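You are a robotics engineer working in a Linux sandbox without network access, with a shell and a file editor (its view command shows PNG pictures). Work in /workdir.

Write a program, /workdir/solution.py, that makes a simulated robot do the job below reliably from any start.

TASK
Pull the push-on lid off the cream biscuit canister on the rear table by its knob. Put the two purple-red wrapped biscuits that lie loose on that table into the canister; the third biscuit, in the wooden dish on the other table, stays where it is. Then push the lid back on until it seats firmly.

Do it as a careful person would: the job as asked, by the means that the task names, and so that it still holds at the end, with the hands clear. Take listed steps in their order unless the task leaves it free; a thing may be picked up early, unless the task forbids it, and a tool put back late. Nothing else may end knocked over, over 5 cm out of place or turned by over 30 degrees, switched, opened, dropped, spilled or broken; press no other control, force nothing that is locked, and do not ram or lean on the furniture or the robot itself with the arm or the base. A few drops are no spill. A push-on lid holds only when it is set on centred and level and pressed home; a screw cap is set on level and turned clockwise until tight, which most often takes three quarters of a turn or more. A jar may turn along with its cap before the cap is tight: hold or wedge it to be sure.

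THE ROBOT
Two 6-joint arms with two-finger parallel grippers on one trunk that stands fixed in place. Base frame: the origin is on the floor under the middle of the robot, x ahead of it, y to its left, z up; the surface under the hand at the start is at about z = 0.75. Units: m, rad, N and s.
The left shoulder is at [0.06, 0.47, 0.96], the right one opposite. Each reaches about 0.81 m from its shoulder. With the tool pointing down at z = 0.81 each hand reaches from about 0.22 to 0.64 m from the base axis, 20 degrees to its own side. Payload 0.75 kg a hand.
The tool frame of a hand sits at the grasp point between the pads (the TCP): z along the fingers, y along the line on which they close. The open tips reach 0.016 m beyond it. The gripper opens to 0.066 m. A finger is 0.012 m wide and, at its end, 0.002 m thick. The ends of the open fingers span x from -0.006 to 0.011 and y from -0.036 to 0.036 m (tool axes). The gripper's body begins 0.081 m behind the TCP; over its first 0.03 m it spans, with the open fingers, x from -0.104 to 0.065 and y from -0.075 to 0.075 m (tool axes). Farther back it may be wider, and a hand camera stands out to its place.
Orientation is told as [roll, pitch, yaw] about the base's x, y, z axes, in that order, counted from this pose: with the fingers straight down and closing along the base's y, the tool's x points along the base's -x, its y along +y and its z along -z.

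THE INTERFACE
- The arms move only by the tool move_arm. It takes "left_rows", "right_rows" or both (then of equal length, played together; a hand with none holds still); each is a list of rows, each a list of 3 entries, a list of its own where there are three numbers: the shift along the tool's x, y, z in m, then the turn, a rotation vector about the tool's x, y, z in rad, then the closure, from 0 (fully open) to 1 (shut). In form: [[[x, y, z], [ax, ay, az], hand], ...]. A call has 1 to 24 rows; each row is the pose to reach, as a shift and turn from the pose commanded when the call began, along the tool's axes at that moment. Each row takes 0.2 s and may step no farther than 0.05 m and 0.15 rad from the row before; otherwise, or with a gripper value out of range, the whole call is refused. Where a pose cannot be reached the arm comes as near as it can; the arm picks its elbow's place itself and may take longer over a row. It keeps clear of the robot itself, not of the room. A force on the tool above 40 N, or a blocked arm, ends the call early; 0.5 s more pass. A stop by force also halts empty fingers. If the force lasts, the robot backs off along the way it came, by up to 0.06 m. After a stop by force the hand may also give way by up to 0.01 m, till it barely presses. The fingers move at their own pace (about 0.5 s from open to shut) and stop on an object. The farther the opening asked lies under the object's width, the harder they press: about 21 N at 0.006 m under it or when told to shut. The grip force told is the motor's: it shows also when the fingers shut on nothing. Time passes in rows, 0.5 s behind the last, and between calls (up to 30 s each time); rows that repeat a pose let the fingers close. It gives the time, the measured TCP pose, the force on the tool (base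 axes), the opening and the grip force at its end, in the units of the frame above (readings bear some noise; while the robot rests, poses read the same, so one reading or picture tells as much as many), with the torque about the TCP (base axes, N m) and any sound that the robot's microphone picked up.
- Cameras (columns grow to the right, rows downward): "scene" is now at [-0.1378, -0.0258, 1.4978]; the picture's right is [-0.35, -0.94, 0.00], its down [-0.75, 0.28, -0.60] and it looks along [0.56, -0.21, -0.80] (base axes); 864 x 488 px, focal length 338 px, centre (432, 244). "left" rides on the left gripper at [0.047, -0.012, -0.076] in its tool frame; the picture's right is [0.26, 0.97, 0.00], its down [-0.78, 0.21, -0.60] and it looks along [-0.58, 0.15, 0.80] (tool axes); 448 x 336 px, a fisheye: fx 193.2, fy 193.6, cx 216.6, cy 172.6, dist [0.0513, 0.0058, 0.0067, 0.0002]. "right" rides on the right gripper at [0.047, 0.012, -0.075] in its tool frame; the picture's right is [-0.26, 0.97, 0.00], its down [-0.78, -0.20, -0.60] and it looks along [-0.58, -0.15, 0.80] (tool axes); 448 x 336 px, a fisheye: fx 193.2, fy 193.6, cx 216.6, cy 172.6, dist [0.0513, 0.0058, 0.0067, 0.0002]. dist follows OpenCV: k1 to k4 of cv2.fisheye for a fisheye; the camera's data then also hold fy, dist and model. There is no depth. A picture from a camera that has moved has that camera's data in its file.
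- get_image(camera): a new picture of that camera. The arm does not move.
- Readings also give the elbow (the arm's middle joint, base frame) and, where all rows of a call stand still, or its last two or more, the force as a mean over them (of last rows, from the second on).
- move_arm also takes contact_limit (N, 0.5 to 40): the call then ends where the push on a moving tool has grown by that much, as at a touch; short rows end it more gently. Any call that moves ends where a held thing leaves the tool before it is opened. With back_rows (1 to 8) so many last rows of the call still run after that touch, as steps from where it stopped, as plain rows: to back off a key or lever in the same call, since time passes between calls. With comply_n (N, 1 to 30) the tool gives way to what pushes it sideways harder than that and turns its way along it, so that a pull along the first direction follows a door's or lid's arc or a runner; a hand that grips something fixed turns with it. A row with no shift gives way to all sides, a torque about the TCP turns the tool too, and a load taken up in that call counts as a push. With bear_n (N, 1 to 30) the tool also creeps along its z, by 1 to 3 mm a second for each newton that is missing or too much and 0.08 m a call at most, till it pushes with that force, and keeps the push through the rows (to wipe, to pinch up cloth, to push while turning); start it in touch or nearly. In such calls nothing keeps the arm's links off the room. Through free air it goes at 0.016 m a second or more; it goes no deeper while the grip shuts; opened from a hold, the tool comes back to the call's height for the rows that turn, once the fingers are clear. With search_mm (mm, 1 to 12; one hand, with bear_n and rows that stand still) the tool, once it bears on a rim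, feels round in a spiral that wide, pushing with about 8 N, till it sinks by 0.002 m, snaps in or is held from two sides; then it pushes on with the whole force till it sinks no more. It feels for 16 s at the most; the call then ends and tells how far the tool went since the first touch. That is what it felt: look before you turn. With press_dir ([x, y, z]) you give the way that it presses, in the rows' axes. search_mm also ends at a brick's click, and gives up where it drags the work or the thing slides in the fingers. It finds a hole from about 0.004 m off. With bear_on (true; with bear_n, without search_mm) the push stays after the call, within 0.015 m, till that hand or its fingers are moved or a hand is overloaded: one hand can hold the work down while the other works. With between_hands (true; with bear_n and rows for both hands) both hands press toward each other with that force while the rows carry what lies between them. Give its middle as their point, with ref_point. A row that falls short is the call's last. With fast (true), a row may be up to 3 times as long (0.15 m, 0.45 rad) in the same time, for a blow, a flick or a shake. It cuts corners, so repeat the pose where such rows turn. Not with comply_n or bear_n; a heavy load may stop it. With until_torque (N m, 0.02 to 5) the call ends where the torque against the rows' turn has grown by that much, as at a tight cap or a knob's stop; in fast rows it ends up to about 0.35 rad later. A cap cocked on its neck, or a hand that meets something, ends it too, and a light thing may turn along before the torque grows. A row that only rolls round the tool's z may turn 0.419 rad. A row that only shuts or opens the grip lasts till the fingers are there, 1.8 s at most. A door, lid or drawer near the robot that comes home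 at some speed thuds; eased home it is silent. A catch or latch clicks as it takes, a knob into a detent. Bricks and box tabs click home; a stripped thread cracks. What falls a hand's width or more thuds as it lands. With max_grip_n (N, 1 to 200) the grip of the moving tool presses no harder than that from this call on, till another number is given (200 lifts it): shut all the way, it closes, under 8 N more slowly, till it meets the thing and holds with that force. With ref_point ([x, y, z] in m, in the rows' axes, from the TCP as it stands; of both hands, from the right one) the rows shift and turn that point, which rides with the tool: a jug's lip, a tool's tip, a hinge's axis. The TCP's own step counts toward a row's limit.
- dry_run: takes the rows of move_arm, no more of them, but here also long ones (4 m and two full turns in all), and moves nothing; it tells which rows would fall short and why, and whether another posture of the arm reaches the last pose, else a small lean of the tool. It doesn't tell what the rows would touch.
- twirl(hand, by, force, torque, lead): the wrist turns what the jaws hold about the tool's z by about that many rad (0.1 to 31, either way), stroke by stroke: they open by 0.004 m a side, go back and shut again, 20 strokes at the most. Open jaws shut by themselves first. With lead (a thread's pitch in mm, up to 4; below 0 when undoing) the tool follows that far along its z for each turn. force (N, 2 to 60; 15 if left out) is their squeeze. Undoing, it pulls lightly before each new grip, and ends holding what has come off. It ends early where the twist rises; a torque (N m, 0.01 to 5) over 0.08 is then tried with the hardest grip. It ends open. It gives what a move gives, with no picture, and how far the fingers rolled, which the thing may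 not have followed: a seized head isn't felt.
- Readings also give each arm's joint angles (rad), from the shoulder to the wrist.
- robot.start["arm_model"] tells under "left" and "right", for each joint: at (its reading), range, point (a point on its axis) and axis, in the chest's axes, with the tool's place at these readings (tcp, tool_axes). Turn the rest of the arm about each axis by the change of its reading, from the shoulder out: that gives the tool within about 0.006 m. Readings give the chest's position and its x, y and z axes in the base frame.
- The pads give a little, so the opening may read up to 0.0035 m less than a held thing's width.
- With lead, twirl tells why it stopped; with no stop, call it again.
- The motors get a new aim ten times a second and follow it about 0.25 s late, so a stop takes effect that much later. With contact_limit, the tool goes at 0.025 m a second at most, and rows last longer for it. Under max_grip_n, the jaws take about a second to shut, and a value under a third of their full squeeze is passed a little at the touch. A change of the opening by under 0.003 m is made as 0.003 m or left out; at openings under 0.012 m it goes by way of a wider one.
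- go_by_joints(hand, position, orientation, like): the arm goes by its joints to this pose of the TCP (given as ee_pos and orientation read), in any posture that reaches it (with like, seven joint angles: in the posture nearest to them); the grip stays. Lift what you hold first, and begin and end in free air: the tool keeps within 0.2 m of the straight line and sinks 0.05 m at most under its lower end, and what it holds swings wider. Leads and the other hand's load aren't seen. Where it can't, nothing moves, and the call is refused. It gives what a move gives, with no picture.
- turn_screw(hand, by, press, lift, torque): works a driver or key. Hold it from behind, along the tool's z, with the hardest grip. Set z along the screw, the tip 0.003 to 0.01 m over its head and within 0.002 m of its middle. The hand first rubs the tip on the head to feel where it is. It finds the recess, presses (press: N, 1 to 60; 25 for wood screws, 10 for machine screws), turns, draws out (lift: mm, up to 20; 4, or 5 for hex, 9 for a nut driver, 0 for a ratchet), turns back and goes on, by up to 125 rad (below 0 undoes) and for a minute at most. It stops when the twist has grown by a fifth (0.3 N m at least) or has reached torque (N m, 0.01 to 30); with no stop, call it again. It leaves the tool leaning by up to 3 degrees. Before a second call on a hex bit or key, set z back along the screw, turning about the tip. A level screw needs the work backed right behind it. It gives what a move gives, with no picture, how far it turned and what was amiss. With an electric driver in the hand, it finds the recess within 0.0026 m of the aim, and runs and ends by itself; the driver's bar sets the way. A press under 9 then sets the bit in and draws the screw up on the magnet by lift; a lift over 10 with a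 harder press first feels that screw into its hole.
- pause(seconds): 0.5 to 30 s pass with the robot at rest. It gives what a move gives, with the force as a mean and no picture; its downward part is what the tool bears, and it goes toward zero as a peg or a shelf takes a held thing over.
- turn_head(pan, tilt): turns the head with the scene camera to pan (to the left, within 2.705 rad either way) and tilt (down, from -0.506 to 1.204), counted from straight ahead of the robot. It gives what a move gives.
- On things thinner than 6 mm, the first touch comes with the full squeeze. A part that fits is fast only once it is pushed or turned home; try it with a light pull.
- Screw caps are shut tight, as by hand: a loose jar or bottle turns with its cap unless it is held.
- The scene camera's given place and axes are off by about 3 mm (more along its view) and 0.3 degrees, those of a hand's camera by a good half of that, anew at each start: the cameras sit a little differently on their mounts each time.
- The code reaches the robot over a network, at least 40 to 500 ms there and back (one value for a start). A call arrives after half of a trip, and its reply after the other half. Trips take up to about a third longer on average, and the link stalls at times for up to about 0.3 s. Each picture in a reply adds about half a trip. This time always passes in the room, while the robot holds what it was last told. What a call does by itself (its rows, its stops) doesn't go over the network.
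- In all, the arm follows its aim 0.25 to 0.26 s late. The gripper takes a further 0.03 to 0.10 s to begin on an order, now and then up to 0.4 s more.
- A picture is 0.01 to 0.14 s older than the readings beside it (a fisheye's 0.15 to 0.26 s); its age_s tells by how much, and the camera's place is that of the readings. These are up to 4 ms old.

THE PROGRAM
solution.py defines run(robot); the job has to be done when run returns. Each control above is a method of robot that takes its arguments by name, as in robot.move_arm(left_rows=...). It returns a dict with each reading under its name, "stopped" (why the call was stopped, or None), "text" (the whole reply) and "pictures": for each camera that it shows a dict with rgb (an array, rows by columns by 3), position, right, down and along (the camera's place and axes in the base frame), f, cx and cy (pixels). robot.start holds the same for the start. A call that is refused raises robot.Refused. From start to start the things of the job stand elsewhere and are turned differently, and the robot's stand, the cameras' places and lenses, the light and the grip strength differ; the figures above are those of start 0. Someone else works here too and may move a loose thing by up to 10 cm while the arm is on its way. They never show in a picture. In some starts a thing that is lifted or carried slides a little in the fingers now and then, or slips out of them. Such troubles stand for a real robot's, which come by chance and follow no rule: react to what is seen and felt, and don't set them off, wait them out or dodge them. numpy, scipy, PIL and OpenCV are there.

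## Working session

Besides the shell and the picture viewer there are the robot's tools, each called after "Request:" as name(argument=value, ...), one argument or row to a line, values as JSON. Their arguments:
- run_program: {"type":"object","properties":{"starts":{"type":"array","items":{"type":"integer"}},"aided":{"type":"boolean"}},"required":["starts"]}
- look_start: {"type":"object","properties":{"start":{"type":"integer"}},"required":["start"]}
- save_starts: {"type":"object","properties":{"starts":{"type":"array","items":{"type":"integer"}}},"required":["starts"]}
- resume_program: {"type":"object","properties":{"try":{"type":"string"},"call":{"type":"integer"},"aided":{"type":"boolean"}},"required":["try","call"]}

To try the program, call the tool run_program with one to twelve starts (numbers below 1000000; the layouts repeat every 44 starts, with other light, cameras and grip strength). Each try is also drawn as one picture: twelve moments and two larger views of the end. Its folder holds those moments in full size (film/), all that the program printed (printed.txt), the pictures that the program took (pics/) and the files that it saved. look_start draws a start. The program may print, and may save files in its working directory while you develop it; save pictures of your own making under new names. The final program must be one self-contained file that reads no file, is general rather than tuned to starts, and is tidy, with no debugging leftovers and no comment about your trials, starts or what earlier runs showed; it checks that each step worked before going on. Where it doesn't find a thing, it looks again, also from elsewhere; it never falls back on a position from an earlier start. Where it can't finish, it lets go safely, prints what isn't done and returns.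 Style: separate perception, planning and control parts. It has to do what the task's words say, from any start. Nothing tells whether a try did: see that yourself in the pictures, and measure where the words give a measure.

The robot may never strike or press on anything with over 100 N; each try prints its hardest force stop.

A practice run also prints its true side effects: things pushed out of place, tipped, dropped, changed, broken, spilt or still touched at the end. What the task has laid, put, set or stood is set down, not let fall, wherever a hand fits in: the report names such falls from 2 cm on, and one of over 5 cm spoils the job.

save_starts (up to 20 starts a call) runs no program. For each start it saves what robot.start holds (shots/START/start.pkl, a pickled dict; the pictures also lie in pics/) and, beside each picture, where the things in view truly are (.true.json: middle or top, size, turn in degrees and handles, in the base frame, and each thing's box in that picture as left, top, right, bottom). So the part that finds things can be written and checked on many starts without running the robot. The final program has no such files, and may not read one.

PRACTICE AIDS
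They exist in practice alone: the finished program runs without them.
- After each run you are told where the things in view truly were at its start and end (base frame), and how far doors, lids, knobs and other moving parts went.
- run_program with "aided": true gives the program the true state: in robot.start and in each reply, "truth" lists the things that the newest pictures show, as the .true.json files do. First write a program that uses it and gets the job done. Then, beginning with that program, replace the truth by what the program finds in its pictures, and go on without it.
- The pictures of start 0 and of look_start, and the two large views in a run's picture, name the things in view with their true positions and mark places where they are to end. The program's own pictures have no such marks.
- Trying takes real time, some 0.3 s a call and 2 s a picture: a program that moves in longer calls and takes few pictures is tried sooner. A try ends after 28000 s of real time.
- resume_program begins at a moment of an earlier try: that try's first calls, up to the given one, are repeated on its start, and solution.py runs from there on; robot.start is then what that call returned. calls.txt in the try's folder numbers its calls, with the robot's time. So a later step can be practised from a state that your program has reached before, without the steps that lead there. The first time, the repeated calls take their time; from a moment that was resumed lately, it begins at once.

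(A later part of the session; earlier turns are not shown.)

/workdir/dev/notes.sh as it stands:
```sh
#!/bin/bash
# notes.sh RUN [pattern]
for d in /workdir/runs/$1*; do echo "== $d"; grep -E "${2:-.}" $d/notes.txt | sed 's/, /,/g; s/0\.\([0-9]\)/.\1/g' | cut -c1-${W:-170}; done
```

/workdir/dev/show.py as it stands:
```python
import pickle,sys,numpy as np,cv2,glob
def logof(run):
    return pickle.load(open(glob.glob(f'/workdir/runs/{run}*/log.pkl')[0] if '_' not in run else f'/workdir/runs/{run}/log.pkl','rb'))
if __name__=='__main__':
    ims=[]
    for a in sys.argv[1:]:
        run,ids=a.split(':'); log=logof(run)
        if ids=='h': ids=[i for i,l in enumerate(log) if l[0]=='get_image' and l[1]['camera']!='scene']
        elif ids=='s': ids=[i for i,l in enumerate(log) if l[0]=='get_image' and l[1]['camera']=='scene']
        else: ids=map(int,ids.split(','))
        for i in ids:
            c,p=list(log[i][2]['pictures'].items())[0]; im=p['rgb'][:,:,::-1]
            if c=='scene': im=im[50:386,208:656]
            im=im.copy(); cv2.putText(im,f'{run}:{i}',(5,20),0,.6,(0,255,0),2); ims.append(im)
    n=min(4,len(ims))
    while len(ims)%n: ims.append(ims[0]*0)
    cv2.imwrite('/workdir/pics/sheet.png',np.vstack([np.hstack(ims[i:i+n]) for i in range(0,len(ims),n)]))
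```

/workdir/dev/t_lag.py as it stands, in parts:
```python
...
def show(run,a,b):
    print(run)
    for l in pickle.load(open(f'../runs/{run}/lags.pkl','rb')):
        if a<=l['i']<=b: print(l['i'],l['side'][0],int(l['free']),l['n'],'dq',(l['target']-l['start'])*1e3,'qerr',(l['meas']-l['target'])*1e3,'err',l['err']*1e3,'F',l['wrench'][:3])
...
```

```bash
cd /workdir/dev; python3 t_plan.py
```

```text
0 lid r23 [ 0.59 -0.4 ] 0.0/0.0 cl r23 0.3 | D r29 c1.5 ins 26 z-18 c0.5 | D l29 c0.6 ins 26 z-18 c0.5 2s
1 lid r23 [ 0.38 -0.43] 0.0/0.8 cl r23 1.1 | D l29 c2.0 ins 26 z-18 c0.5 | R l0 c0.1 [0.32 0.17] c6.1 5s
2 lid l23 [0.56 0.23] 0.0/0.1 cl l23 0.3 | R r17 c0.4 [ 0.44 -0.31] c6.1 | D l37 c0.0 ins 34 z-12 c0.8 5s
3 lid r46 [ 0.44 -0.43] 0.0/1.0 cl r46 1.4 | R r0 c0.0 [ 0.47 -0.19] c6.8 | D l37 c0.0 ins 52 z-2 c1.3 5s
4 lid r46 [ 0.53 -0.4 ] 0.0/0.8 cl r46 1.2 | D r37 c0.1 ins 52 z-2 c1.5 | D l37 c0.0 ins 52 z-2 c1.2 2s
5 lid l23 [0.32 0.17] 0.0/1.0 cl l23 1.1 | R l0 c1.0 [0.38 0.23] c6.8 | D l29 c1.5 ins 26 z-18 c0.5 3s
6 lid r46 [ 0.56 -0.43] 0.6/1.4 cl r46 1.8 | R r17 c0.0 [ 0.47 -0.1 ] c7.8 | R l17 c0.2 [0.32 0.26] c6.7 4s
7 lid l23 [0.56 0.29] 0.0/0.0 cl l23 0.3 | D r37 c0.0 ins 34 z-12 c0.9 | R l0 c0.2 [0.47 0.26] c6.0 5s
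8 lid l23 [0.62 0.38] 0.0/0.2 cl l23 0.3 | R r33 c2.0 [ 0.35 -0.31] c8.5 | R l0 c0.0 [0.56 0.32] c5.8 9s
9 lid r23 [ 0.41 -0.43] 0.0/0.8 cl r23 1.1 | D r37 c0.2 ins 26 z-18 c0.5 | R r46 c2.0 [0.38 0.05] c7.9 3s
10 lid l23 [0.32 0.17] 0.0/2.2 cl l23 1.1 | D l29 c1.4 ins 26 z-18 c0.5 | D l37 c0.8 ins 26 z-18 c0.5 2s
11 lid r34 [ 0.53 -0.43] 0.0/0.9 cl r34 1.3 | D r37 c0.0 ins 43 z-8 c1.1 | D l37 c0.1 ins 26 z-18 c0.5 2s
12 lid r34 [ 0.41 -0.04] 0.0/0.9 cl r34 1.1 | D r37 c0.0 ins 43 z-8 c1.2 | R l32 c0.6 [0.38 0.11] c7.8 3s
13 lid r23 [ 0.62 -0.43] 0.0/0.1 cl r23 0.3 | D r37 c0.0 ins 26 z-18 c0.5 | D l29 c0.2 ins 26 z-18 c0.5 2s
14 lid r23 [ 0.56 -0.46] 0.0/0.6 cl r23 0.5 | D r29 c0.2 ins 26 z-18 c0.5 | D r37 c0.3 ins 26 z-18 c0.5 2s
15 lid l23 [0.56 0.29] 0.0/0.0 cl l23 0.3 | D r37 c0.0 ins 34 z-12 c0.9 | D l37 c0.0 ins 34 z-12 c0.8 2s
16 lid l23 [ 0.32 -0.01] 0.0/0.9 cl l23 0.3 | R l0 c0.0 [0.32 0.08] c6.0 | D l29 c0.3 ins 26 z-18 c0.5 3s
17 lid r46 [ 0.56 -0.4 ] 0.1/0.9 cl r46 1.3 | D r37 c0.3 ins 60 z6 c1.8 | R l33 c3.2 [0.47 0.2 ] c9.8 5s
18 lid r23 [ 0.5 -0.4] 0.0/0.6 cl r23 0.9 | D r37 c0.0 ins 26 z-18 c0.5 | R l46 c2.7 [ 0.38 -0.04] c8.5 3s
19 lid r46 [ 0.44 -0.43] 0.0/1.0 cl r46 1.4 | D r29 c0.7 ins 52 z-2 c1.3 | D l37 c0.0 ins 52 z-2 c1.6 1s
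20 lid r23 [ 0.56 -0.46] 0.0/0.2 cl r23 0.5 | D r37 c0.0 ins 26 z-18 c0.5 | D l37 c0.5 ins 60 z6 c1.8 1s
21 lid r23 [ 0.59 -0.43] 0.0/0.0 cl r23 0.3 | D r37 c0.0 ins 34 z-12 c0.8 | D l29 c0.2 ins 52 z-2 c1.6 2s
22 lid l23 [0.56 0.26] 0.0/0.0 cl l23 0.3 | R r0 c0.0 [ 0.44 -0.34] c5.7 | R r33 c2.3 [ 0.44 -0.37] c8.2 7s
23 lid r46 [ 0.53 -0.43] 0.1/0.9 cl r46 1.3 | D r46 c0.2 ins 52 z2 c1.7 | D l37 c1.0 ins 26 z-18 c0.5 2s
24 lid r23 [ 0.59 -0.43] 0.0/0.0 cl r23 0.3 | D r29 c0.9 ins 34 z-12 c0.8 | R l17 c0.0 [0.53 0.29] c6.1 5s
25 lid r23 [ 0.41 -0.43] 0.0/0.8 cl r23 1.1 | D r37 c0.0 ins 34 z-12 c0.8 | R l0 c0.0 [0.44 0.17] c6.6 5s
26 lid r34 [ 0.41 -0.43] 0.0/0.9 cl r34 1.3 | D r37 c0.0 ins 43 z-8 c1.2 | D l37 c0.9 ins 52 z-2 c1.6 1s
27 lid l23 [0.56 0.29] 0.0/0.0 cl l23 0.3 | R r0 c0.0 [ 0.41 -0.31] c5.7 | D l46 c0.2 ins 26 z-20 c0.5 5s
28 lid r46 [ 0.56 -0.43] 0.3/1.1 cl r46 1.5 | D r37 c0.0 ins 60 z6 c1.9 | R l19 c2.3 [0.38 0.23] c8.2 3s
29 lid l23 [0.38 0.11] 0.0/0.9 cl l23 0.6 | R r32 c0.5 [ 0.38 -0.01] c7.4 | R l9 c1.4 [0.38 0.17] c7.7 4s
30 lid l23 [0.59 0.35] 0.0/0.0 cl l23 0.3 | R r17 c0.0 [ 0.35 -0.07] c5.8 | R l0 c0.0 [0.35 0.08] c5.7 7s
31 lid r46 [ 0.56 -0.43] 0.0/0.8 cl r46 1.2 | D r37 c0.0 ins 52 z-2 c1.3 | R l0 c0.2 [0.35 0.17] c5.9 4s
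```

Request:
run_program(
  starts=[6,10,11,12,13,14,15,16,17,18,19,20],
  aided=true,
)

```text
start 6: the program ran to its end; ended at 511 s after 262 calls; force stops 1, the hardest at 40 N; side effects: none; picture: runs/021_start6/film.png
truly, at the start (base frame, m): biscuit canister middle [0.428, 0.155, 0.817], turned -175.0 degrees; wrapped biscuit middle [0.369, -0.053, 0.758], turned 54.0 degrees; wrapped biscuit middle [0.608, 0.282, 0.758], turned -31.0 degrees; lid middle [0.428, 0.155, 0.893], turned -175.0 degrees
truly, at the end (base frame, m): biscuit canister middle [0.427, 0.157, 0.817], turned -173.0 degrees; wrapped biscuit middle [0.427, 0.157, 0.787], turned -161.0 degrees; wrapped biscuit middle [0.427, 0.158, 0.77], turned -175.0 degrees; lid middle [0.427, 0.157, 0.893], turned -88.0 degrees; plastic wrapping film middle [0.508, 0.48, 0.754], its own corners [[0.67, 0.426, 0.758], [0.592, 0.629, 0.754], [0.354, 0.524, 0.762], [0.425, 0.371, 0.782]], 90% lying open
truly, parts that move: glasses case lid turns from 0 (shut) to 95 (open) degrees: -0 at the start, -0 to -0 on the way, -0 at the end
Setback: the lid did not slip over the rim.
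Done: both biscuits are in the canister, and the lid has snapped home.
END lid[0. 0. 0.] t0 can[0.427, 0.157, 0.817] t0 [[0.427, 0.157, 0.787], [0.427, 0.158, 0.77]]

start 10: the program ran to its end; ended at 241 s after 149 calls; force stops 0; side effects: none; picture: runs/021_start10/film.png
truly, at the start (base frame, m): biscuit canister middle [0.457, 0.255, 0.817], turned -69.0 degrees; wrapped biscuit middle [0.374, 0.027, 0.758], turned -73.0 degrees; wrapped biscuit middle [0.4, 0.379, 0.758], turned 30.0 degrees; lid middle [0.457, 0.255, 0.893], turned -69.0 degrees; glasses case lid middle [0.583, -0.169, 0.779], turned to -0.0 degrees (shut 0.0, open 95.0); silk tulip middle [0.745, -0.413, 0.762], turned -88.0 degrees
truly, at the end (base frame, m): biscuit canister middle [0.457, 0.255, 0.817], turned -69.0 degrees; wrapped biscuit middle [0.457, 0.255, 0.786], turned -172.0 degrees; lid middle [0.457, 0.255, 0.893], turned -67.0 degrees; plastic wrapping film middle [0.458, 0.53, 0.754], its own corners [[0.62, 0.476, 0.757], [0.542, 0.68, 0.752], [0.302, 0.575, 0.759], [0.376, 0.415, 0.781]], 92% lying open
truly, parts that move: glasses case lid turns from 0 (shut) to 95 (open) degrees: -0 at the start, -0 to -0 on the way, -0 at the end
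Done: both biscuits are in the canister, and the lid has snapped home.
END lid[0. 0. 0.] t0 can[0.457, 0.255, 0.817] t0 [[0.457, 0.255, 0.786]]

start 11: the program ran to its end; ended at 282 s after 147 calls; force stops 0; side effects: none; picture: runs/021_start11/film.png
truly, at the start (base frame, m): biscuit canister middle [0.474, 0.036, 0.817], turned -109.0 degrees; wrapped biscuit middle [0.425, -0.201, 0.758], turned -66.0 degrees; wrapped biscuit middle [0.495, 0.201, 0.758], turned 107.0 degrees; lid middle [0.474, 0.036, 0.893], turned -109.0 degrees; coffee cup middle [0.613, -0.133, 0.783], turned -55.0 degrees
truly, at the end (base frame, m): biscuit canister middle [0.474, 0.036, 0.817], turned -109.0 degrees; wrapped biscuit middle [0.474, 0.036, 0.788], turned 49.0 degrees; wrapped biscuit middle [0.474, 0.036, 0.769], turned -6.0 degrees; plastic wrapping film middle [0.508, 0.48, 0.754], its own corners [[0.67, 0.426, 0.758], [0.592, 0.629, 0.754], [0.354, 0.524, 0.762], [0.425, 0.371, 0.782]], 90% lying open
truly, parts that move: glasses case lid turns from 0 (shut) to 95 (open) degrees: -0 at the start, -0 to -0 on the way, -0 at the end
Done: both biscuits are in the canister, and the lid has snapped home.
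END unseen bis[0.474, 0.036, 0.817]t0 wra[0.474, 0.036, 0.788]t13 wra[0.474, 0.036, 0.769]t12 [[0.474, 0.036, 0.788], [0.474, 0.036, 0.769]]

start 12: the program ran to its end; ended at 304 s after 182 calls; force stops 0; side effects: none; picture: runs/021_start12/film.png
truly, at the start (base frame, m): biscuit canister middle [0.621, -0.115, 0.817], turned -179.0 degrees; wrapped biscuit middle [0.454, -0.284, 0.758], turned -11.0 degrees; wrapped biscuit middle [0.593, 0.098, 0.758], turned 139.0 degrees; lid middle [0.621, -0.115, 0.893], turned -179.0 degrees
truly, at the end (base frame, m): biscuit canister middle [0.62, -0.116, 0.817], turned -179.0 degrees; wrapped biscuit middle [0.614, -0.098, 0.79], turned 37.0 degrees; plastic wrapping film middle [0.558, 0.48, 0.754], its own corners [[0.72, 0.426, 0.758], [0.642, 0.629, 0.754], [0.404, 0.524, 0.762], [0.475, 0.371, 0.782]], 90% lying open
truly, parts that move: glasses case lid turns from 0 (shut) to 95 (open) degrees: -0 at the start, -0 to -0 on the way, -0 at the end
Done: both biscuits are in the canister, and the lid has snapped home.
END unseen bis[0.62, -0.116, 0.817]t0 wra[0.62, -0.116, 0.769]t168 wra[0.614, -0.098, 0.79]t133 [[0.62, -0.116, 0.769], [0.614, -0.098, 0.79]]

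start 13: the program ran to its end; ended at 291 s after 150 calls; force stops 0; side effects: none; picture: runs/021_start13/film.png
truly, at the start (base frame, m): biscuit canister middle [0.413, 0.005, 0.817], turned -120.0 degrees; wrapped biscuit middle [0.291, -0.175, 0.758], turned 100.0 degrees; wrapped biscuit middle [0.375, 0.164, 0.758], turned 98.0 degrees; lid middle [0.413, 0.005, 0.893], turned -120.0 degrees; coffee cup middle [0.491, -0.183, 0.783], turned -55.0 degrees; saucer middle [0.484, -0.173, 0.76], turned 90.0 degrees; glasses case lid middle [0.475, -0.328, 0.779], turned to -0.0 degrees (shut 0.0, open 95.0); glasses case middle [0.475, -0.328, 0.759], turned 114.0 degrees
truly, at the end (base frame, m): biscuit canister middle [0.416, 0.003, 0.817], turned -120.0 degrees; wrapped biscuit middle [0.415, 0.003, 0.77], turned -96.0 degrees; wrapped biscuit middle [0.413, -0.002, 0.792], turned -17.0 degrees; glasses case lid middle [0.475, -0.328, 0.779], turned to -0.0 degrees (shut 0.0, open 95.0); plastic wrapping film middle [0.508, 0.43, 0.754], its own corners [[0.67, 0.376, 0.758], [0.592, 0.579, 0.754], [0.354, 0.474, 0.762], [0.425, 0.321, 0.782]], 90% lying open; glasses case middle [0.475, -0.328, 0.759], turned 114.0 degrees
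truly, parts that move: glasses case lid turns from 0 (shut) to 95 (open) degrees: -0 at the start, -0 to -0 on the way, -0 at the end
Done: both biscuits are in the canister, and the lid has snapped home.
END unseen bis[0.416, 0.003, 0.817]t0 wra[0.415, 0.003, 0.77]t13 wra[0.413, -0.002, 0.792]t25 [[0.415, 0.003, 0.77], [0.413, -0.002, 0.792]]

start 14: the program ran to its end; ended at 244 s after 151 calls; force stops 0; side effects: none; picture: runs/021_start14/film.png
truly, at the start (base frame, m): biscuit canister middle [0.551, -0.176, 0.817], turned 172.0 degrees; wrapped biscuit middle [0.465, -0.298, 0.758], turned 92.0 degrees; wrapped biscuit middle [0.435, -0.017, 0.758], turned 179.0 degrees; lid middle [0.551, -0.176, 0.893], turned 172.0 degrees; plastic wrapping film middle [0.558, 0.43, 0.754], its own corners [[0.72, 0.376, 0.758], [0.642, 0.579, 0.754], [0.404, 0.474, 0.762], [0.475, 0.321, 0.782]], 90% lying open
truly, at the end (base frame, m): biscuit canister middle [0.551, -0.179, 0.817], turned 173.0 degrees; wrapped biscuit middle [0.551, -0.179, 0.769], turned -109.0 degrees; wrapped biscuit middle [0.551, -0.179, 0.787], turned 59.0 degrees; lid middle [0.551, -0.179, 0.893], turned 171.0 degrees; plastic wrapping film middle [0.558, 0.43, 0.754], its own corners [[0.72, 0.376, 0.758], [0.642, 0.579, 0.754], [0.404, 0.474, 0.762], [0.475, 0.321, 0.782]], 90% lying open
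truly, parts that move: glasses case lid turns from 0 (shut) to 95 (open) degrees: -0 at the start, -0 to -0 on the way, -0 at the end
Done: both biscuits are in the canister, and the lid has snapped home.
END lid[0. 0. 0.] t0 can[0.551, -0.179, 0.817] t0 [[0.551, -0.179, 0.769], [0.551, -0.179, 0.787]]

start 15: the program ran to its end; ended at 244 s after 147 calls; force stops 0; side effects: none; picture: runs/021_start15/film.png
truly, at the start (base frame, m): biscuit canister middle [0.47, 0.006, 0.817], turned 57.0 degrees; wrapped biscuit middle [0.41, -0.15, 0.758], turned 96.0 degrees; wrapped biscuit middle [0.35, 0.147, 0.758], turned -163.0 degrees; lid middle [0.47, 0.006, 0.893], turned 57.0 degrees
truly, at the end (base frame, m): biscuit canister middle [0.47, 0.006, 0.817], turned 57.0 degrees; plastic wrapping film middle [0.508, 0.48, 0.754], its own corners [[0.67, 0.426, 0.758], [0.592, 0.629, 0.754], [0.354, 0.524, 0.762], [0.425, 0.371, 0.782]], 90% lying open
truly, parts that move: glasses case lid turns from 0 (shut) to 95 (open) degrees: -0 at the start, -0 to -0 on the way, -0 at the end
Done: both biscuits are in the canister, and the lid has snapped home.
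END unseen bis[0.47, 0.006, 0.817]t0 wra[0.464, 0.029, 0.821]t76 wra[0.47, 0.006, 0.769]t12 [[0.464, 0.029, 0.821], [0.47, 0.006, 0.769]]

start 16: the program ran to its end; ended at 355 s after 174 calls; force stops 0; side effects: none; picture: runs/021_start16/film.png
truly, at the start (base frame, m): biscuit canister middle [0.528, 0.164, 0.817], turned 11.0 degrees; wrapped biscuit middle [0.467, 0.063, 0.758], turned -177.0 degrees; wrapped biscuit middle [0.345, 0.255, 0.758], turned -42.0 degrees; lid middle [0.528, 0.164, 0.893], turned 11.0 degrees; plastic wrapping film middle [0.508, 0.48, 0.754], its own corners [[0.67, 0.426, 0.758], [0.592, 0.629, 0.754], [0.354, 0.524, 0.762], [0.425, 0.371, 0.782]], 90% lying open
truly, at the end (base frame, m): biscuit canister middle [0.526, 0.166, 0.817], turned 14.0 degrees; plastic wrapping film middle [0.508, 0.48, 0.754], its own corners [[0.67, 0.426, 0.758], [0.592, 0.629, 0.754], [0.354, 0.524, 0.762], [0.425, 0.371, 0.782]], 90% lying open; lid middle [0.526, 0.166, 0.892], turned 13.0 degrees
truly, parts that move: glasses case lid turns from 0 (shut) to 95 (open) degrees: -0 at the start, -0 to -0 on the way, -0 at the end
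Done: both biscuits are in the canister, and the lid has snapped home.
END lid[ 0.  0. -1.] t0 can[0.526, 0.166, 0.817] t0 [[0.526, 0.166, 0.769]]

start 17: the program ran to its end; ended at 316 s after 177 calls; force stops 0; side effects: none; picture: runs/021_start17/film.png
truly, at the start (base frame, m): biscuit canister middle [0.573, 0.008, 0.817], turned 18.0 degrees; wrapped biscuit middle [0.422, -0.157, 0.758], turned -164.0 degrees; wrapped biscuit middle [0.64, 0.189, 0.758], turned -122.0 degrees; lid middle [0.573, 0.008, 0.893], turned 18.0 degrees
truly, at the end (base frame, m): biscuit canister middle [0.573, 0.009, 0.817], turned 18.0 degrees; wrapped biscuit middle [0.573, 0.009, 0.771], turned -151.0 degrees; wrapped biscuit middle [0.579, -0.009, 0.791], turned 0.0 degrees; plastic wrapping film middle [0.558, 0.48, 0.754], its own corners [[0.719, 0.426, 0.758], [0.642, 0.63, 0.754], [0.404, 0.524, 0.762], [0.475, 0.371, 0.782]], 90% lying open
truly, parts that move: glasses case lid turns from 0 (shut) to 95 (open) degrees: -0 at the start, -0 to -0 on the way, -0 at the end
Done: both biscuits are in the canister, and the lid has snapped home.
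END unseen bis[0.573, 0.009, 0.817]t0 wra[0.573, 0.009, 0.771]t167 wra[0.579, -0.009, 0.791]t131 [[0.573, 0.009, 0.771], [0.579, -0.009, 0.791]]

start 18: the program ran to its end; ended at 313 s after 171 calls; force stops 0; side effects: none; picture: runs/021_start18/film.png
truly, at the start (base frame, m): biscuit canister middle [0.507, -0.122, 0.817], turned -93.0 degrees; wrapped biscuit middle [0.36, -0.186, 0.758], turned 12.0 degrees; wrapped biscuit middle [0.575, -0.008, 0.758], turned 173.0 degrees; lid middle [0.507, -0.122, 0.893], turned -93.0 degrees; glasses case lid middle [0.633, -0.434, 0.779], turned to -0.0 degrees (shut 0.0, open 95.0); coffee cup middle [0.648, -0.289, 0.783], turned -55.0 degrees; glasses case middle [0.633, -0.434, 0.759], turned 114.0 degrees; saucer middle [0.641, -0.279, 0.76], turned 90.0 degrees
truly, at the end (base frame, m): biscuit canister middle [0.507, -0.123, 0.817], turned -93.0 degrees; wrapped biscuit middle [0.506, -0.123, 0.787], turned -101.0 degrees; plastic wrapping film middle [0.508, 0.48, 0.754], its own corners [[0.67, 0.426, 0.758], [0.592, 0.629, 0.754], [0.354, 0.524, 0.762], [0.425, 0.371, 0.782]], 90% lying open
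truly, parts that move: glasses case lid turns from 0 (shut) to 95 (open) degrees: -0 at the start, -0 to -0 on the way, -0 at the end
Done: both biscuits are in the canister, and the lid has snapped home.
END unseen bis[0.507, -0.123, 0.817]t0 wra[0.506, -0.123, 0.787]t15 [[0.506, -0.123, 0.787]]

start 19: the program ran to its end; ended at 323 s after 186 calls; force stops 0; side effects: none; picture: runs/021_start19/film.png
truly, at the start (base frame, m): biscuit canister middle [0.551, -0.011, 0.817], turned 142.0 degrees; wrapped biscuit middle [0.48, -0.186, 0.758], turned 120.0 degrees; wrapped biscuit middle [0.475, 0.13, 0.758], turned 8.0 degrees; lid middle [0.551, -0.011, 0.893], turned 142.0 degrees; coffee cup middle [0.609, -0.183, 0.783], turned -55.0 degrees; saucer middle [0.602, -0.173, 0.76], turned 90.0 degrees; glasses case lid middle [0.593, -0.328, 0.779], turned to -0.0 degrees (shut 0.0, open 95.0); glasses case middle [0.593, -0.328, 0.759], turned 114.0 degrees
truly, at the end (base frame, m): biscuit canister middle [0.55, -0.01, 0.817], turned 140.0 degrees; wrapped biscuit middle [0.55, -0.01, 0.769], turned -92.0 degrees; wrapped biscuit middle [0.545, -0.007, 0.797], turned -143.0 degrees; plastic wrapping film middle [0.508, 0.43, 0.754], its own corners [[0.67, 0.376, 0.758], [0.592, 0.579, 0.754], [0.354, 0.474, 0.762], [0.425, 0.321, 0.782]], 90% lying open; glasses case lid middle [0.593, -0.328, 0.779], turned to -0.0 degrees (shut 0.0, open 95.0)
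truly, parts that move: glasses case lid turns from 0 (shut) to 95 (open) degrees: -0 at the start, -0 to -0 on the way, -0 at the end
Setback: the left hand does not hold what it should.
Setback: the right arm was stopped (stopped in row 5 (right hand): the held thing left the tool; the commanded pose is now the measured one).
Done: both biscuits are in the canister, and the lid has snapped home.
END unseen bis[0.55, -0.01, 0.817]t0 wra[0.55, -0.01, 0.769]t168 wra[0.545, -0.007, 0.797]t23 [[0.55, -0.01, 0.769], [0.545, -0.007, 0.797]]

start 20: the program ran to its end; ended at 263 s after 165 calls; force stops 0; side effects: none; picture: runs/021_start20/film.png
truly, at the start (base frame, m): biscuit canister middle [0.485, -0.094, 0.817], turned -116.0 degrees; wrapped biscuit middle [0.414, -0.232, 0.758], turned 150.0 degrees; wrapped biscuit middle [0.474, 0.05, 0.758], turned 10.0 degrees; lid middle [0.485, -0.094, 0.893], turned -116.0 degrees
truly, at the end (base frame, m): biscuit canister middle [0.484, -0.093, 0.817], turned -116.0 degrees; wrapped biscuit middle [0.483, -0.093, 0.77], turned 65.0 degrees; wrapped biscuit middle [0.49, -0.11, 0.79], turned 2.0 degrees; plastic wrapping film middle [0.558, 0.48, 0.754], its own corners [[0.72, 0.426, 0.758], [0.642, 0.629, 0.754], [0.404, 0.524, 0.762], [0.475, 0.371, 0.782]], 90% lying open
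truly, parts that move: glasses case lid turns from 0 (shut) to 95 (open) degrees: -0 at the start, -0 to -0 on the way, -0 at the end
Setback: the left hand does not hold what it should.
Done: both biscuits are in the canister, and the lid has snapped home.
END unseen bis[0.484, -0.093, 0.817]t0 wra[0.483, -0.093, 0.77]t13 wra[0.49, -0.11, 0.79]t134 [[0.483, -0.093, 0.77], [0.49, -0.11, 0.79]]
```

```bash
cd /workdir/dev; W=200 ./notes.sh 021 ' over |height|push|SETB|heard' | cut -c1-150
```

```text
== /workdir/runs/021_start10
 17 move_arm stopped: None heard: pop
135 over lid[-14.  -2.  32.] t9 can[.457,.255,.817] t0 read [-12.   -.2  3.2]
139 move_arm stopped: None heard: snap
141 height -.7 lid[0. 0. 0.] t0 can[.457,.255,.817] t0
143 push 8 [-.6,1.6,9.2] lid[0. 0. 0.] t0 can[.457,.255,.817] t0
144 push 15 [1.3,-1.9,14.6] lid[0. 0. 0.] t0 can[.456,.255,.817] t0
== /workdir/runs/021_start11
 17 move_arm stopped: None heard: pop
134 over lid[-13.  -3.  29.] t9 can[.474,.036,.817] t0 read [-11.4  -1.   30. ]
138 move_arm stopped: None heard: snap
139 height .3 lid[ 0.  0. -1.] t0 can[.475,.037,.818] t0
141 push 8 [-3.4,-3.1,8.9] lid[ 0.  1. -1.] t0 can[.474,.036,.817] t0
142 push 15 [-6.4,-6.6,11.2] lid[ 0.  0. -2.] t0 can[.474,.036,.818] t0
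== /workdir/runs/021_start12
 18 move_arm stopped: None heard: pop
168 over lid[-14.   2.  30.] t8 can[.621,-.115,.817] t0 read [-12.   -.6  29.5]
172 move_arm stopped: None heard: snap
174 move_arm stopped: None heard: pop
174 height -.5 lid[-0. -1.  0.] t1 can[.621,-.115,.817] t0
175 move_arm stopped: None heard: snap
176 push 8 [2.3,2.1,9.2] lid[ 0. -1. -1.] t0 can[.62,-.115,.818] t0
177 push 15 [2.3,1.2,13.1] lid[ 0.  0. -1.] t0 can[.62,-.116,.818] t0
== /workdir/runs/021_start13
 18 move_arm stopped: None heard: pop
135 over lid[-13.   0.  33.] t8 can[.413,.004,.817] t0 read [-11.9   .8  31.7]
139 move_arm stopped: None heard: snap
142 height -1.8 lid[ 1. -1. -1.] t1 can[.413,.005,.818] t0
144 push 8 [-2.8,-1.2,8.1] lid[0. 0. 0.] t0 can[.415,.004,.817] t0
145 push 15 [1.8,3.2,15.7] lid[ 0.  0. -1.] t0 can[.414,.004,.818] t0
== /workdir/runs/021_start14
 19 move_arm stopped: None heard: pop
138 over lid[-12.   0.  30.] t10 can[.551,-.179,.817] t0 read [-11.1   .2  3.3]
142 move_arm stopped: None heard: snap
143 height -1.2 lid[ 0.  0. -1.] t0 can[.551,-.179,.818] t0
145 push 8 [2.9,1.0,8.6] lid[0. 0. 0.] t0 can[.551,-.179,.817] t0
146 push 15 [-4.2,-2.5,11.6] lid[ 0.  0. -1.] t0 can[.551,-.179,.818] t0
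== /workdir/runs/021_start15
 17 move_arm stopped: None heard: pop
134 over lid[-15.  -3.  31.] t9 can[.47,.006,.817] t0 read [-12.3  -.6  3.8]
138 move_arm stopped: None heard: snap
139 height -.6 lid[-1. -1. -1.] t1 can[.47,.006,.818] t0
141 push 8 [13.4,-15.3,16.1] lid[0. 0. 0.] t0 can[.47,.006,.817] t0
142 push 15 [4.6,-5.1,16.3] lid[0. 1. 0.] t0 can[.47,.006,.817] t0
== /workdir/runs/021_start16
 17 move_arm stopped: None heard: pop
162 over lid[-16.  -3.  25.] t16 can[.527,.164,.817] t0 read [-11.6  -.7  29.9]
165 move_arm stopped: None heard: snap
166 height 5.7 lid[-1. -2. -1.] t2 can[.525,.164,.819] t2
168 push 8 [-4.3,2.9,8.0] lid[ 0.  0. -1.] t0 can[.526,.165,.817] t0
169 push 15 [5.0,-2.5,17.5] lid[ 0.  0. -1.] t0 can[.526,.165,.817] t0
== /workdir/runs/021_start17
 17 move_arm stopped: None heard: pop
163 over lid[-12.   0.  30.] t8 can[.573,.008,.817] t0 read [-11.   -.8  3.6]
167 move_arm stopped: None heard: snap
169 height 1.1 lid[ 1. -1.  0.] t1 can[.574,.009,.818] t1
171 push 8 [-2.8,-2.0,9.2] lid[0. 0. 0.] t0 can[.573,.009,.817] t0
172 push 15 [8.1,7.6,16.3] lid[0. 0. 0.] t0 can[.573,.009,.817] t0
== /workdir/runs/021_start18
 17 move_arm stopped: None heard: pop
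157 over lid[-13.  -0.  31.] t9 can[.507,-.123,.817] t0 read [-11.5  -.1  31.5]
162 move_arm stopped: None heard: snap
163 height -.6 lid[ 0.  0. -1.] t0 can[.507,-.123,.818] t0
165 push 8 [-4.2,-4.7,6.3] lid[-1.  0. -1.] t0 can[.507,-.123,.818] t0
166 push 15 [5.1,3.3,15.8] lid[ 0.  0. -1.] t0 can[.506,-.123,.818] t0
== /workdir/runs/021_start19
 18 move_arm stopped: None heard: pop
 47 move_arm stopped: stopped in row 6 (left hand): the held thing left the tool; the commanded pose is now the measured one heard: None
 47 SETBACK the left hand does not hold what it should
 67 move_arm stopped: stopped in row 5 (right hand): the held thing left the tool; the commanded pose is now the measured one heard: None
 67 SETBACK the right arm was stopped (stopped in row 5 (right hand): the held thing left the tool; the commanded pose is now the measured one)
172 over lid[-13.  -3.  29.] t7 can[.55,-.01,.817] t0 read [-11.7  -.3  30. ]
177 move_arm stopped: None heard: snap
178 height .5 lid[ 1. -1. -1.] t1 can[.55,-.009,.818] t1
180 push 8 [-7.3,-6.6,4.5] lid[-1.  0. -1.] t0 can[.55,-.01,.818] t0
181 push 15 [6.2,5.2,14.8] lid[-1.  0. -1.] t0 can[.55,-.01,.818] t0
== /workdir/runs/021_start20
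 17 move_arm stopped: None heard: pop
 82 move_arm stopped: stopped in row 6 (left hand): the held thing left the tool; the commanded pose is now the measured one heard: None
 82 SETBACK the left hand does not hold what it should
151 over lid[-13.   1.  31.] t9 can[.485,-.094,.817] t0 read [-1.7   1.2  31.3]
156 move_arm stopped: None heard: snap
157 move_arm stopped: None heard: pop
157 height -.5 lid[ 1. -1. -1.] t1 can[.484,-.093,.818] t0
159 move_arm stopped: None heard: snap
159 push 8 [-.5,-.1,9.1] lid[ 0. -1. -1.] t1 can[.484,-.093,.818] t0
160 push 15 [-.3,-.4,14.8] lid[ 0. -1. -1.] t1 can[.484,-.093,.818] t0
== /workdir/runs/021_start6
 19 move_arm stopped: None heard: pop
197 over lid[-14.   1.  31.] t7 can[.428,.157,.817] t0 read [-11.    .2  32. ]
198 move_arm stopped: stopped in row 21 (right hand): the force on the tool passed its limit at 40 N (the readings are from after the stop); the comma
200 height 1.4 lid[ 2. -1.  8.] t2 can[.427,.157,.818] t0
200 SETBACK the lid did not slip over the rim
249 over lid[-10.   3.  28.] t7 can[.427,.157,.817] t0 read [-1.4   .2  3.2]
253 move_arm stopped: None heard: snap
254 move_arm stopped: None heard: pop
254 height 2.7 lid[ 1. -1.  0.] t1 can[.427,.158,.818] t0
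256 move_arm stopped: None heard: snap
256 push 8 [-12.1,-14.3,1.1] lid[0. 0. 0.] t0 can[.427,.157,.817] t0
257 push 15 [.8,.5,14.6] lid[0. 0. 0.] t0 can[.427,.157,.817] t0
```

```bash
cd /workdir/dev; W=260 ./notes.sh 021_start6 | sed -n '/close_canister/,$p' | cut -c1-230 | head -60; W=200 ./notes.sh 021_start16 | sed -n '/close_canister/,$p' | cut -c1-200; cat t_lag.py
```

```text
170 > close_canister bis[.428,.157,.817]t0 lid[.561,-.418,.772]t0 wra[.428,.157,.787]t14 wra[.428,.157,.77]t13
174 find_mouth H [.4291 .1565 .8817] tilt[ .8 -0. ] yaw0 sup1.00 seen.70
176 find_mouth H [.4303 .1548 .8816] tilt[ .7 -.3] yaw0 sup.99 seen1.00
182 find_lid H [ .5598 -.4264  .7564] tilt[ .4 -.2] yaw0 sup.93 seen.70
184 find_lid H [ .5604 -.4274  .7574] tilt[-.5  .4] yaw0 sup.88 seen.78
187 grip .0199 bis[.428,.157,.817]t0 lid[.562,-.418,.772]t0 wra[.428,.157,.787]t14 wra[.428,.157,.77]t13
189 > hook_lid bis[.428,.157,.817]t0 lid[.559,-.419,.809]t1 wra[.428,.157,.787]t14 wra[.428,.157,.77]t13
193 fit_held_lid [.4247 .1466 .9252] tilt[-5.  -8.6] yaw76 sup.65 seen.64 d[-0.   .6  .9] 1.4
197 over lid[-14.   1.  31.] t7 can[.428,.157,.817] t0 read [-11.    .2  32. ]
198 move_arm stopped: stopped in row 21 (right hand): the force on the tool passed its limit at 40 N (the readings are from after the stop); the commanded pose is now the measured one heard: None
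200 lower True sunk [-.3 -2.5 -6.4] lid[2. 1. 8.] t2 can[.427,.157,.818] t0
200 height 1.4 lid[ 2. -1.  8.] t2 can[.427,.157,.818] t0
200 SETBACK the lid did not slip over the rim
200 > survey bis[.427,.157,.818]t0 lid[.429,.158,.902]t2 wra[.427,.157,.787]t14 wra[.427,.158,.77]t13
204 find_mouth S [.4245 .1597 .885 ] tilt[0. 0.] yaw0 sup1.00 seen1.00
204 find_lid S None
204 find_biscuits S 
204 > set_aside bis[.427,.157,.817]t0 lid[.368,-.473,1.132]t34 wra[.427,.157,.787]t14 wra[.427,.158,.77]t13
204 > put_down bis[.427,.157,.817]t0 lid[.368,-.473,1.132]t34 wra[.427,.157,.787]t14 wra[.427,.158,.77]t13
216 lower True sunk [-.4 -.3 23.8] bis[.427,.157,.817]t0 lid[.497,-.421,.772]t0 wra[.427,.157,.787]t14 wra[.427,.158,.77]t13
218 > survey bis[.427,.157,.817]t0 lid[.497,-.421,.772]t0 wra[.427,.157,.787]t14 wra[.427,.158,.77]t13
220 find_mouth S [.4245 .1596 .885 ] tilt[0. 0.] yaw0 sup1.00 seen1.00
220 find_lid S [ .4962 -.4146  .764 ] tilt[0. 0.] yaw0 sup.95 seen1.00
220 find_biscuits S 
220 > close_canister bis[.427,.157,.817]t0 lid[.497,-.421,.772]t0 wra[.427,.157,.787]t14 wra[.427,.158,.77]t13
224 find_mouth H [.4313 .1584 .8855] tilt[ 0.  -.9] yaw0 sup1.00 seen.53
226 find_mouth H [.4326 .1562 .8849] tilt[-.1 -.8] yaw-0 sup1.00 seen1.00
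233 find_lid H [ .4906 -.4325  .7551] tilt[1.2 .6] yaw-0 sup.91 seen.62
235 find_lid H None
237 find_lid H [ .492  -.433   .7556] tilt[.7 1.1] yaw-0 sup.87 seen.65
240 grip .0199 bis[.427,.157,.817]t0 lid[.497,-.42,.772]t0 wra[.427,.157,.787]t14 wra[.427,.158,.77]t13
242 > hook_lid bis[.427,.157,.817]t0 lid[.496,-.421,.811]t0 wra[.427,.157,.787]t14 wra[.427,.158,.77]t13
247 fit_held_lid [.4323 .1436 .9304] tilt[ -2.  -1.1] yaw122 sup.66 seen.72 d[-.5 -.3  2.6] .6
249 over lid[-10.   3.  28.] t7 can[.427,.157,.817] t0 read [-1.4   .2  3.2]
253 move_arm stopped: None heard: snap
254 move_arm stopped: None heard: pop
254 lower True sunk [-1.1 -1.   1.3] lid[1. 1. 0.] t1 can[.427,.158,.818] t0
254 height 2.7 lid[ 1. -1.  0.] t1 can[.427,.158,.818] t0
256 move_arm stopped: None heard: snap
256 push 8 [-12.1,-14.3,1.1] lid[0. 0. 0.] t0 can[.427,.157,.817] t0
257 push 15 [.8,.5,14.6] lid[0. 0. 0.] t0 can[.427,.157,.817] t0
260 > survey bis[.427,.157,.817]t0 lid[.427,.157,.893]t0 wra[.427,.157,.787]t14 wra[.427,.158,.77]t13
262 find_mouth S None
262 find_lid S [.424  .1597 .885 ] tilt[0. 0.] yaw0 sup.90 seen1.00
262 find_biscuits S 
138 > close_canister bis[.527,.164,.817]t0 wra[.527,.164,.77]t13 wra[.527,.164,.787]t14
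142 find_mouth H [.5274 .1639 .8835] tilt[-.6  1.1] yaw0 sup1.00 seen.78
144 find_mouth H [.5277 .1647 .8829] tilt[-.1  .5] yaw0 sup.96 seen.89
150 find_lid H [ .3507 -.0415  .7603] tilt[.1 .3] yaw-0 sup1.00 seen.85
152 find_lid H [ .351  -.041   .7614] tilt[.1 .5] yaw-0 sup.91 seen.82
155 grip .02 bis[.527,.164,.817]t0 lid[.35,-.04,.772]t0 wra[.527,.164,.77]t13
157 > hook_lid bis[.527,.164,.817]t0 lid[.35,-.04,.811]t0 wra[.527,.164,.77]t13
161 fit_held_lid [.523  .1714 .9314] tilt[-.2  7. ] yaw28 sup.70 seen.73 d[3.3 1.  4.4] 7.9
162 over lid[-16.  -3.  25.] t16 can[.527,.164,.817] t0 read [-11.6  -.7  29.9]
165 move_arm stopped: None heard: snap
166 lower True sunk [-2.5  1.7 -1.7] lid[-2. -1. -1.] t2 can[.525,.164,.819] t2
166 height 5.7 lid[-1. -2. -1.] t2 can[.525,.164,.819] t2
168 push 8 [-4.3,2.9,8.0] lid[ 0.  0. -1.] t0 can[.526,.165,.817] t0
169 push 15 [5.0,-2.5,17.5] lid[ 0.  0. -1.] t0 can[.526,.165,.817] t0
172 > survey bis[.526,.166,.817]t0 lid[.526,.166,.892]t0 wra[.526,.166,.769]t12
174 find_mouth S None
174 find_lid S [.5283 .1647 .885 ] tilt[0. 0.] yaw0 sup.89 seen1.00
174 find_biscuits S 
import pickle,glob,sys
from core import *
np.set_printoptions(precision=1,suppress=True,linewidth=200)
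def show(run,a,b):
    print(run)
    for l in pickle.load(open(f'../runs/{run}/lags.pkl','rb')):
        if a<=l['i']<=b: print(l['i'],l['side'][0],int(l['free']),l['n'],'dq',(l['target']-l['start'])*1e3,'qerr',(l['meas']-l['target'])*1e3,'err',l['err']*1e3,'F',l['wrench'][:3])
if __name__=='__main__':
    show('019_start1',20,29); show('019_start0',84,91); show('019_start2',72,77)
    log=pickle.load(open('../runs/019_start1/log.pkl','rb'))
    for i in (27,28,29): print(np.array(log[i][2]['right_ee_pos'])*1e3,log[i][2]['right_wrist_force'],log[i][1]['right_rows'][-1])
```

```bash
cd /workdir/dev; sed -i "s#s/0\\\\.\\\\(\[0-9\]\\\\)/.\\\\1/g#s/\\\\b0\\\\.\\\\([0-9]\\\\)/.\\\\1/g#" notes.sh; cat notes.sh; python3 - <<'E'
from t_lag import *
from show import logof
show('021_start6',190,201); show('021_start6',246,258)
log=logof('021_start6')
for i in (197,198,199,200):
    r=log[i][2]; print(i,len(log[i][1]['right_rows']),np.array(r['right_ee_pos'])*1e3,np.degrees(r['right_orientation']),r['right_wrist_force'],r['right_ft_torque'],r['right_gripper_width'],r['right_joint angles'])
print(log[198][2]['text'][:900])
for r in log[198][1]['right_rows']: print(np.array(r[0])*1e3,np.degrees(r[1]))
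print([t for t in log[198][2]['truth'] if t['name'] in('lid','biscuit canister')])
E
```

```text
#!/bin/bash
# notes.sh RUN [pattern]
for d in /workdir/runs/$1*; do echo "== $d"; grep -E "${2:-.}" $d/notes.txt | sed 's/, /,/g; s/\b0\.\([0-9]\)/.\1/g' | cut -c1-${W:-170}; done
021_start6
190 r 1 8 dq [    0.   -339.4  -166.8   996.2   182.6 -1094.1] qerr [-2.1  3.9  3.3 -5.4 -1.3  9.9] err [-0.2 -1.4 -2.8] F [ -0.2  -1.9 -10.1]
191 r 1 11 dq [  793.6   614.3  -930.5   805.4   -57.9 -1094. ] qerr [ 1.7 -0.2  3.9  6.4 -4.2 -7.7] err [-1.6  0.9 -1. ] F [-14.2 -24.   -3.5]
192 r 1 2 dq [  -1.7   31.7   86.1    6.3 -117.2   -6.3] qerr [ 1.5  4.1 -7.7 -0.6  7.9  2. ] err [-0.7  1.  -0.7] F [2.8 5.7 5.2]
194 r 1 3 dq [ -6.3  16.    9.7  39.8 -17.2 -31.7] qerr [-1.8  3.5  1.3 -7.3 -2.7  3.3] err [ 1.6 -0.9 -2.7] F [-6.1 -8.6  1.9]
195 r 1 1 dq [ 1.8 -3.5 -1.3  7.3  2.7 -3.3] qerr [-2.2  3.3  1.5  2.2 -0.5 -1.7] err [ 1.1 -0.9 -2.9] F [ 8.8 11.  -6.6]
196 r 1 1 dq [ 2.2 -3.3 -1.5 -2.2  0.5  1.7] qerr [ 2.3 -0.1 -5.6 -4.2  7.6  7.1] err [-1.1  0.9  1.3] F [-1.2  0.6 -8.5]
197 r 1 1 dq [-2.3  0.1  5.6  4.2 -7.6 -7.1] qerr [ -0.8  -1.4   0.8  11.1  -3.7 -12.3] err [0.1 0.4 1.3] F [16.2 23.6 -2.6]
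021_start6
246 r 1 2 dq [  -1.3   44.2   55.5  156.8  -31.1 -182.1] qerr [ 1.5 -2.4  2.4 -6.9 -7.   2.3] err [ 0.3 -0.2  0.1] F [3.7 3.3 4.8]
248 r 1 3 dq [ -0.1  27.4   1.8  55.2   1.7 -53.2] qerr [-0.2 -0.3  3.6 -2.7 -0.9  3.7] err [-0.1 -0.7 -1.6] F [-3.8 -2.3  3. ]
249 r 1 1 dq [ 0.2  0.3 -3.6  2.7  0.9 -3.7] qerr [ -0.6   7.2 -14.6 -18.    9.2  14. ] err [-0.   1.1 -0.4] F [-15.6 -17.1   1.5]
250 r 0 18 dq [  29.6  111.1 -231.1 -480.4   68.4  481.7] qerr [-0.8  2.8 -6.6  5.8  2.9 -7. ] err [0.3 0.7 1.1] F [21.7 26.1 -5. ]
251 r 0 1 dq [ 0.8  0.5 10.2  1.9 -7.4 -2.3] qerr [ 0.4 -2.1 -5.8 -9.1  1.1  8.7] err [0.6 0.4 3.2] F [-0.6 -0.8 -4.4]
252 r 0 1 dq [ -0.4   5.6   9.2  16.8  -5.6 -18. ] qerr [-0.3 -2.2 -9.8 -9.9  5.5 10.8] err [0.7 0.5 4.6] F [-10.9 -13.9   6.3]
253 r 0 1 dq [  0.3   5.8  13.1  17.6  -9.9 -20.1] qerr [-0.3 -4.1 -9.7 -1.5  0.8  7.2] err [1.2 1.2 7. ] F [-0.5 -1.5  7.1]
197 3 [422.3 138.1 946.6] [  2.8 -55.   57.9] [16.2, 23.6, -2.6] [-0.33, 0.26, 0.02] 0.0199 [1.023, 0.777, 0.0, 1.033, 0.103, 0.375, -0.091]
198 21 [428.3 152.4 922. ] [  2.  -45.   58.8] [-14.3, -26.3, -4.2] [0.34, -0.12, -0.02] 0.0199 [1.028, 0.981, 0.0, 0.637, 0.049, 0.74, -0.037]
199 3 [430.2 153.3 923.9] [  2.6 -45.6  57.5] [6.1, 10.3, 3.2] [-0.36, 0.21, 0.04] 0.0199 [1.028, 0.981, 0.0, 0.637, 0.044, 0.728, -0.016]
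200 2 [430.2 154.  925.9] [  2.6 -45.9  57.1] [15.5, 25.6, -1.9] [-0.29, 0.3, 0.0] 0.0199 [1.03, 0.981, 0.0, 0.634, 0.033, 0.726, -0.003]
clock: 384.4
left_ee_pos: [0.3779, 0.4709, 1.1584]
left_orientation: [0.0, -0.256, 0.004]
left_wrist_force: [3.6, -0.9, 4.7]
left_mean force: [1.42, 0.33, 0.63]
left_ft_torque: [0.03, 0.37, 0.02]
left_gripper_width: 0.0422
left_gripper_force: 0.0
left_joint angles: [-0.003, -0.262, 0.0, 1.539, 0.0, 1.607, 0.0]
left_elbow: [0.0402, 0.4698, 1.265]
right_ee_pos: [0.4283, 0.1524, 0.922]
right_orientation: [0.035, -0.785, 1.026]
right_wrist_force: [-14.3, -26.3, -4.2]
right_mean force: [19.77, 32.12, -1.55]
right_ft_torque: [0.34, -0.12, -0.02]
right_gripper_width: 0.0199
right_gripper_force: 25.4
right_joint angles: [1.028, 0.981, 0.0, 0.637, 0.049, 0.74, -0.037]
right_elbow: [0.206, -0.2279, 1.078]
right joints allow a turn about the tool's z of: [2.967, -2.967]
chest position: [0.0, 0.0001, 0.9601]
chest axes: [[1.0, 0.0, 0.0], [0.0, 1.0, 0.0], [0.0, 0.0, 1.0]]
head pan, tilt: [0.002, 0.94
[26.7 -0.7 17. ] [0.  2.3 0.1]
[31.6 -0.6 19.9] [0.1 2.5 0.1]
[34.6 -0.5 21.7] [0.1 2.6 0.1]
[37.6 -0.3 23.6] [0.1 2.6 0.1]
[40.6 -0.2 25.4] [0.1 2.7 0.1]
[33.6  0.1 27.5] [0.1 2.3 0.1]
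[32.   0.3 30.9] [0.1 2.3 0.1]
[30.4  0.4 34.2] [0.1 2.4 0.1]
[30.8  0.4 35.5] [0.1 3.5 0.1]
[31.1  0.4 36.9] [0.1 4.6 0.1]
[31.4  0.4 38.2] [0.1 5.6 0.1]
[31.8  0.5 39.5] [0.1 6.7 0.1]
[32.1  0.5 40.9] [0.1 7.8 0.1]
[32.4  0.5 42.2] [0.1 8.9 0.1]
[32.8  0.6 43.4] [ 0.1 10.   0.1]
[33.1  0.6 44.7] [ 0.2 11.1  0.1]
[33.5  0.7 46. ] [ 0.2 12.2  0.1]
[11.3  1.5 29.7] [ 0.1 10.   0. ]
[13.   1.6 28.5] [ 0.1 10.  -0. ]
[13.   1.6 28.5] [ 0.1 10.  -0. ]
[13.   1.6 28.5] [ 0.1 10.  -0. ]
[{'name': 'biscuit canister', 'centre': [0.427, 0.156, 0.818], 'size': [0.106, 0.106, 0.135], 'yaw': -173.0, 'tilt': 1, 'foot_top_z': [0.75, 0.886]}, {'name': 'lid', 'centre': [0.427, 0.156, 0.899], 'size': [0.112, 0.112, 0.044], 'yaw': -177.0, 'tilt': 3, 'foot_top_z': [0.873, 0.925], 'handles': [[0.427, 0.157, 0.916]]}]
```

```bash
cd /workdir/dev; python3 - <<'E'
from show import *
log=logof('021_start6')
ims=[]
for i in (193,197,198,199,200):
    print(i,log[i][0],list(log[i][2].get('pictures',{})))
E
ls ../runs/021_start6 ../runs/021_start6/film; ls ../runs/021_start6/pics | wc -l
```

```text
193 get_image ['right']
197 move_arm []
198 move_arm []
199 move_arm []
200 move_arm []
../runs/021_start6:
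calls.txt
film
film.png
lags.pkl
log.pkl
notes.txt
pics
printed.txt
solution.py

../runs/021_start6/film:
00_0s.png
01_39s.png
02_62s.png
03_94s.png
04_128s.png
05_174s.png
06_206s.png
07_276s.png
08_347s.png
09_426s.png
10_476s.png
11_511s.png
86
```

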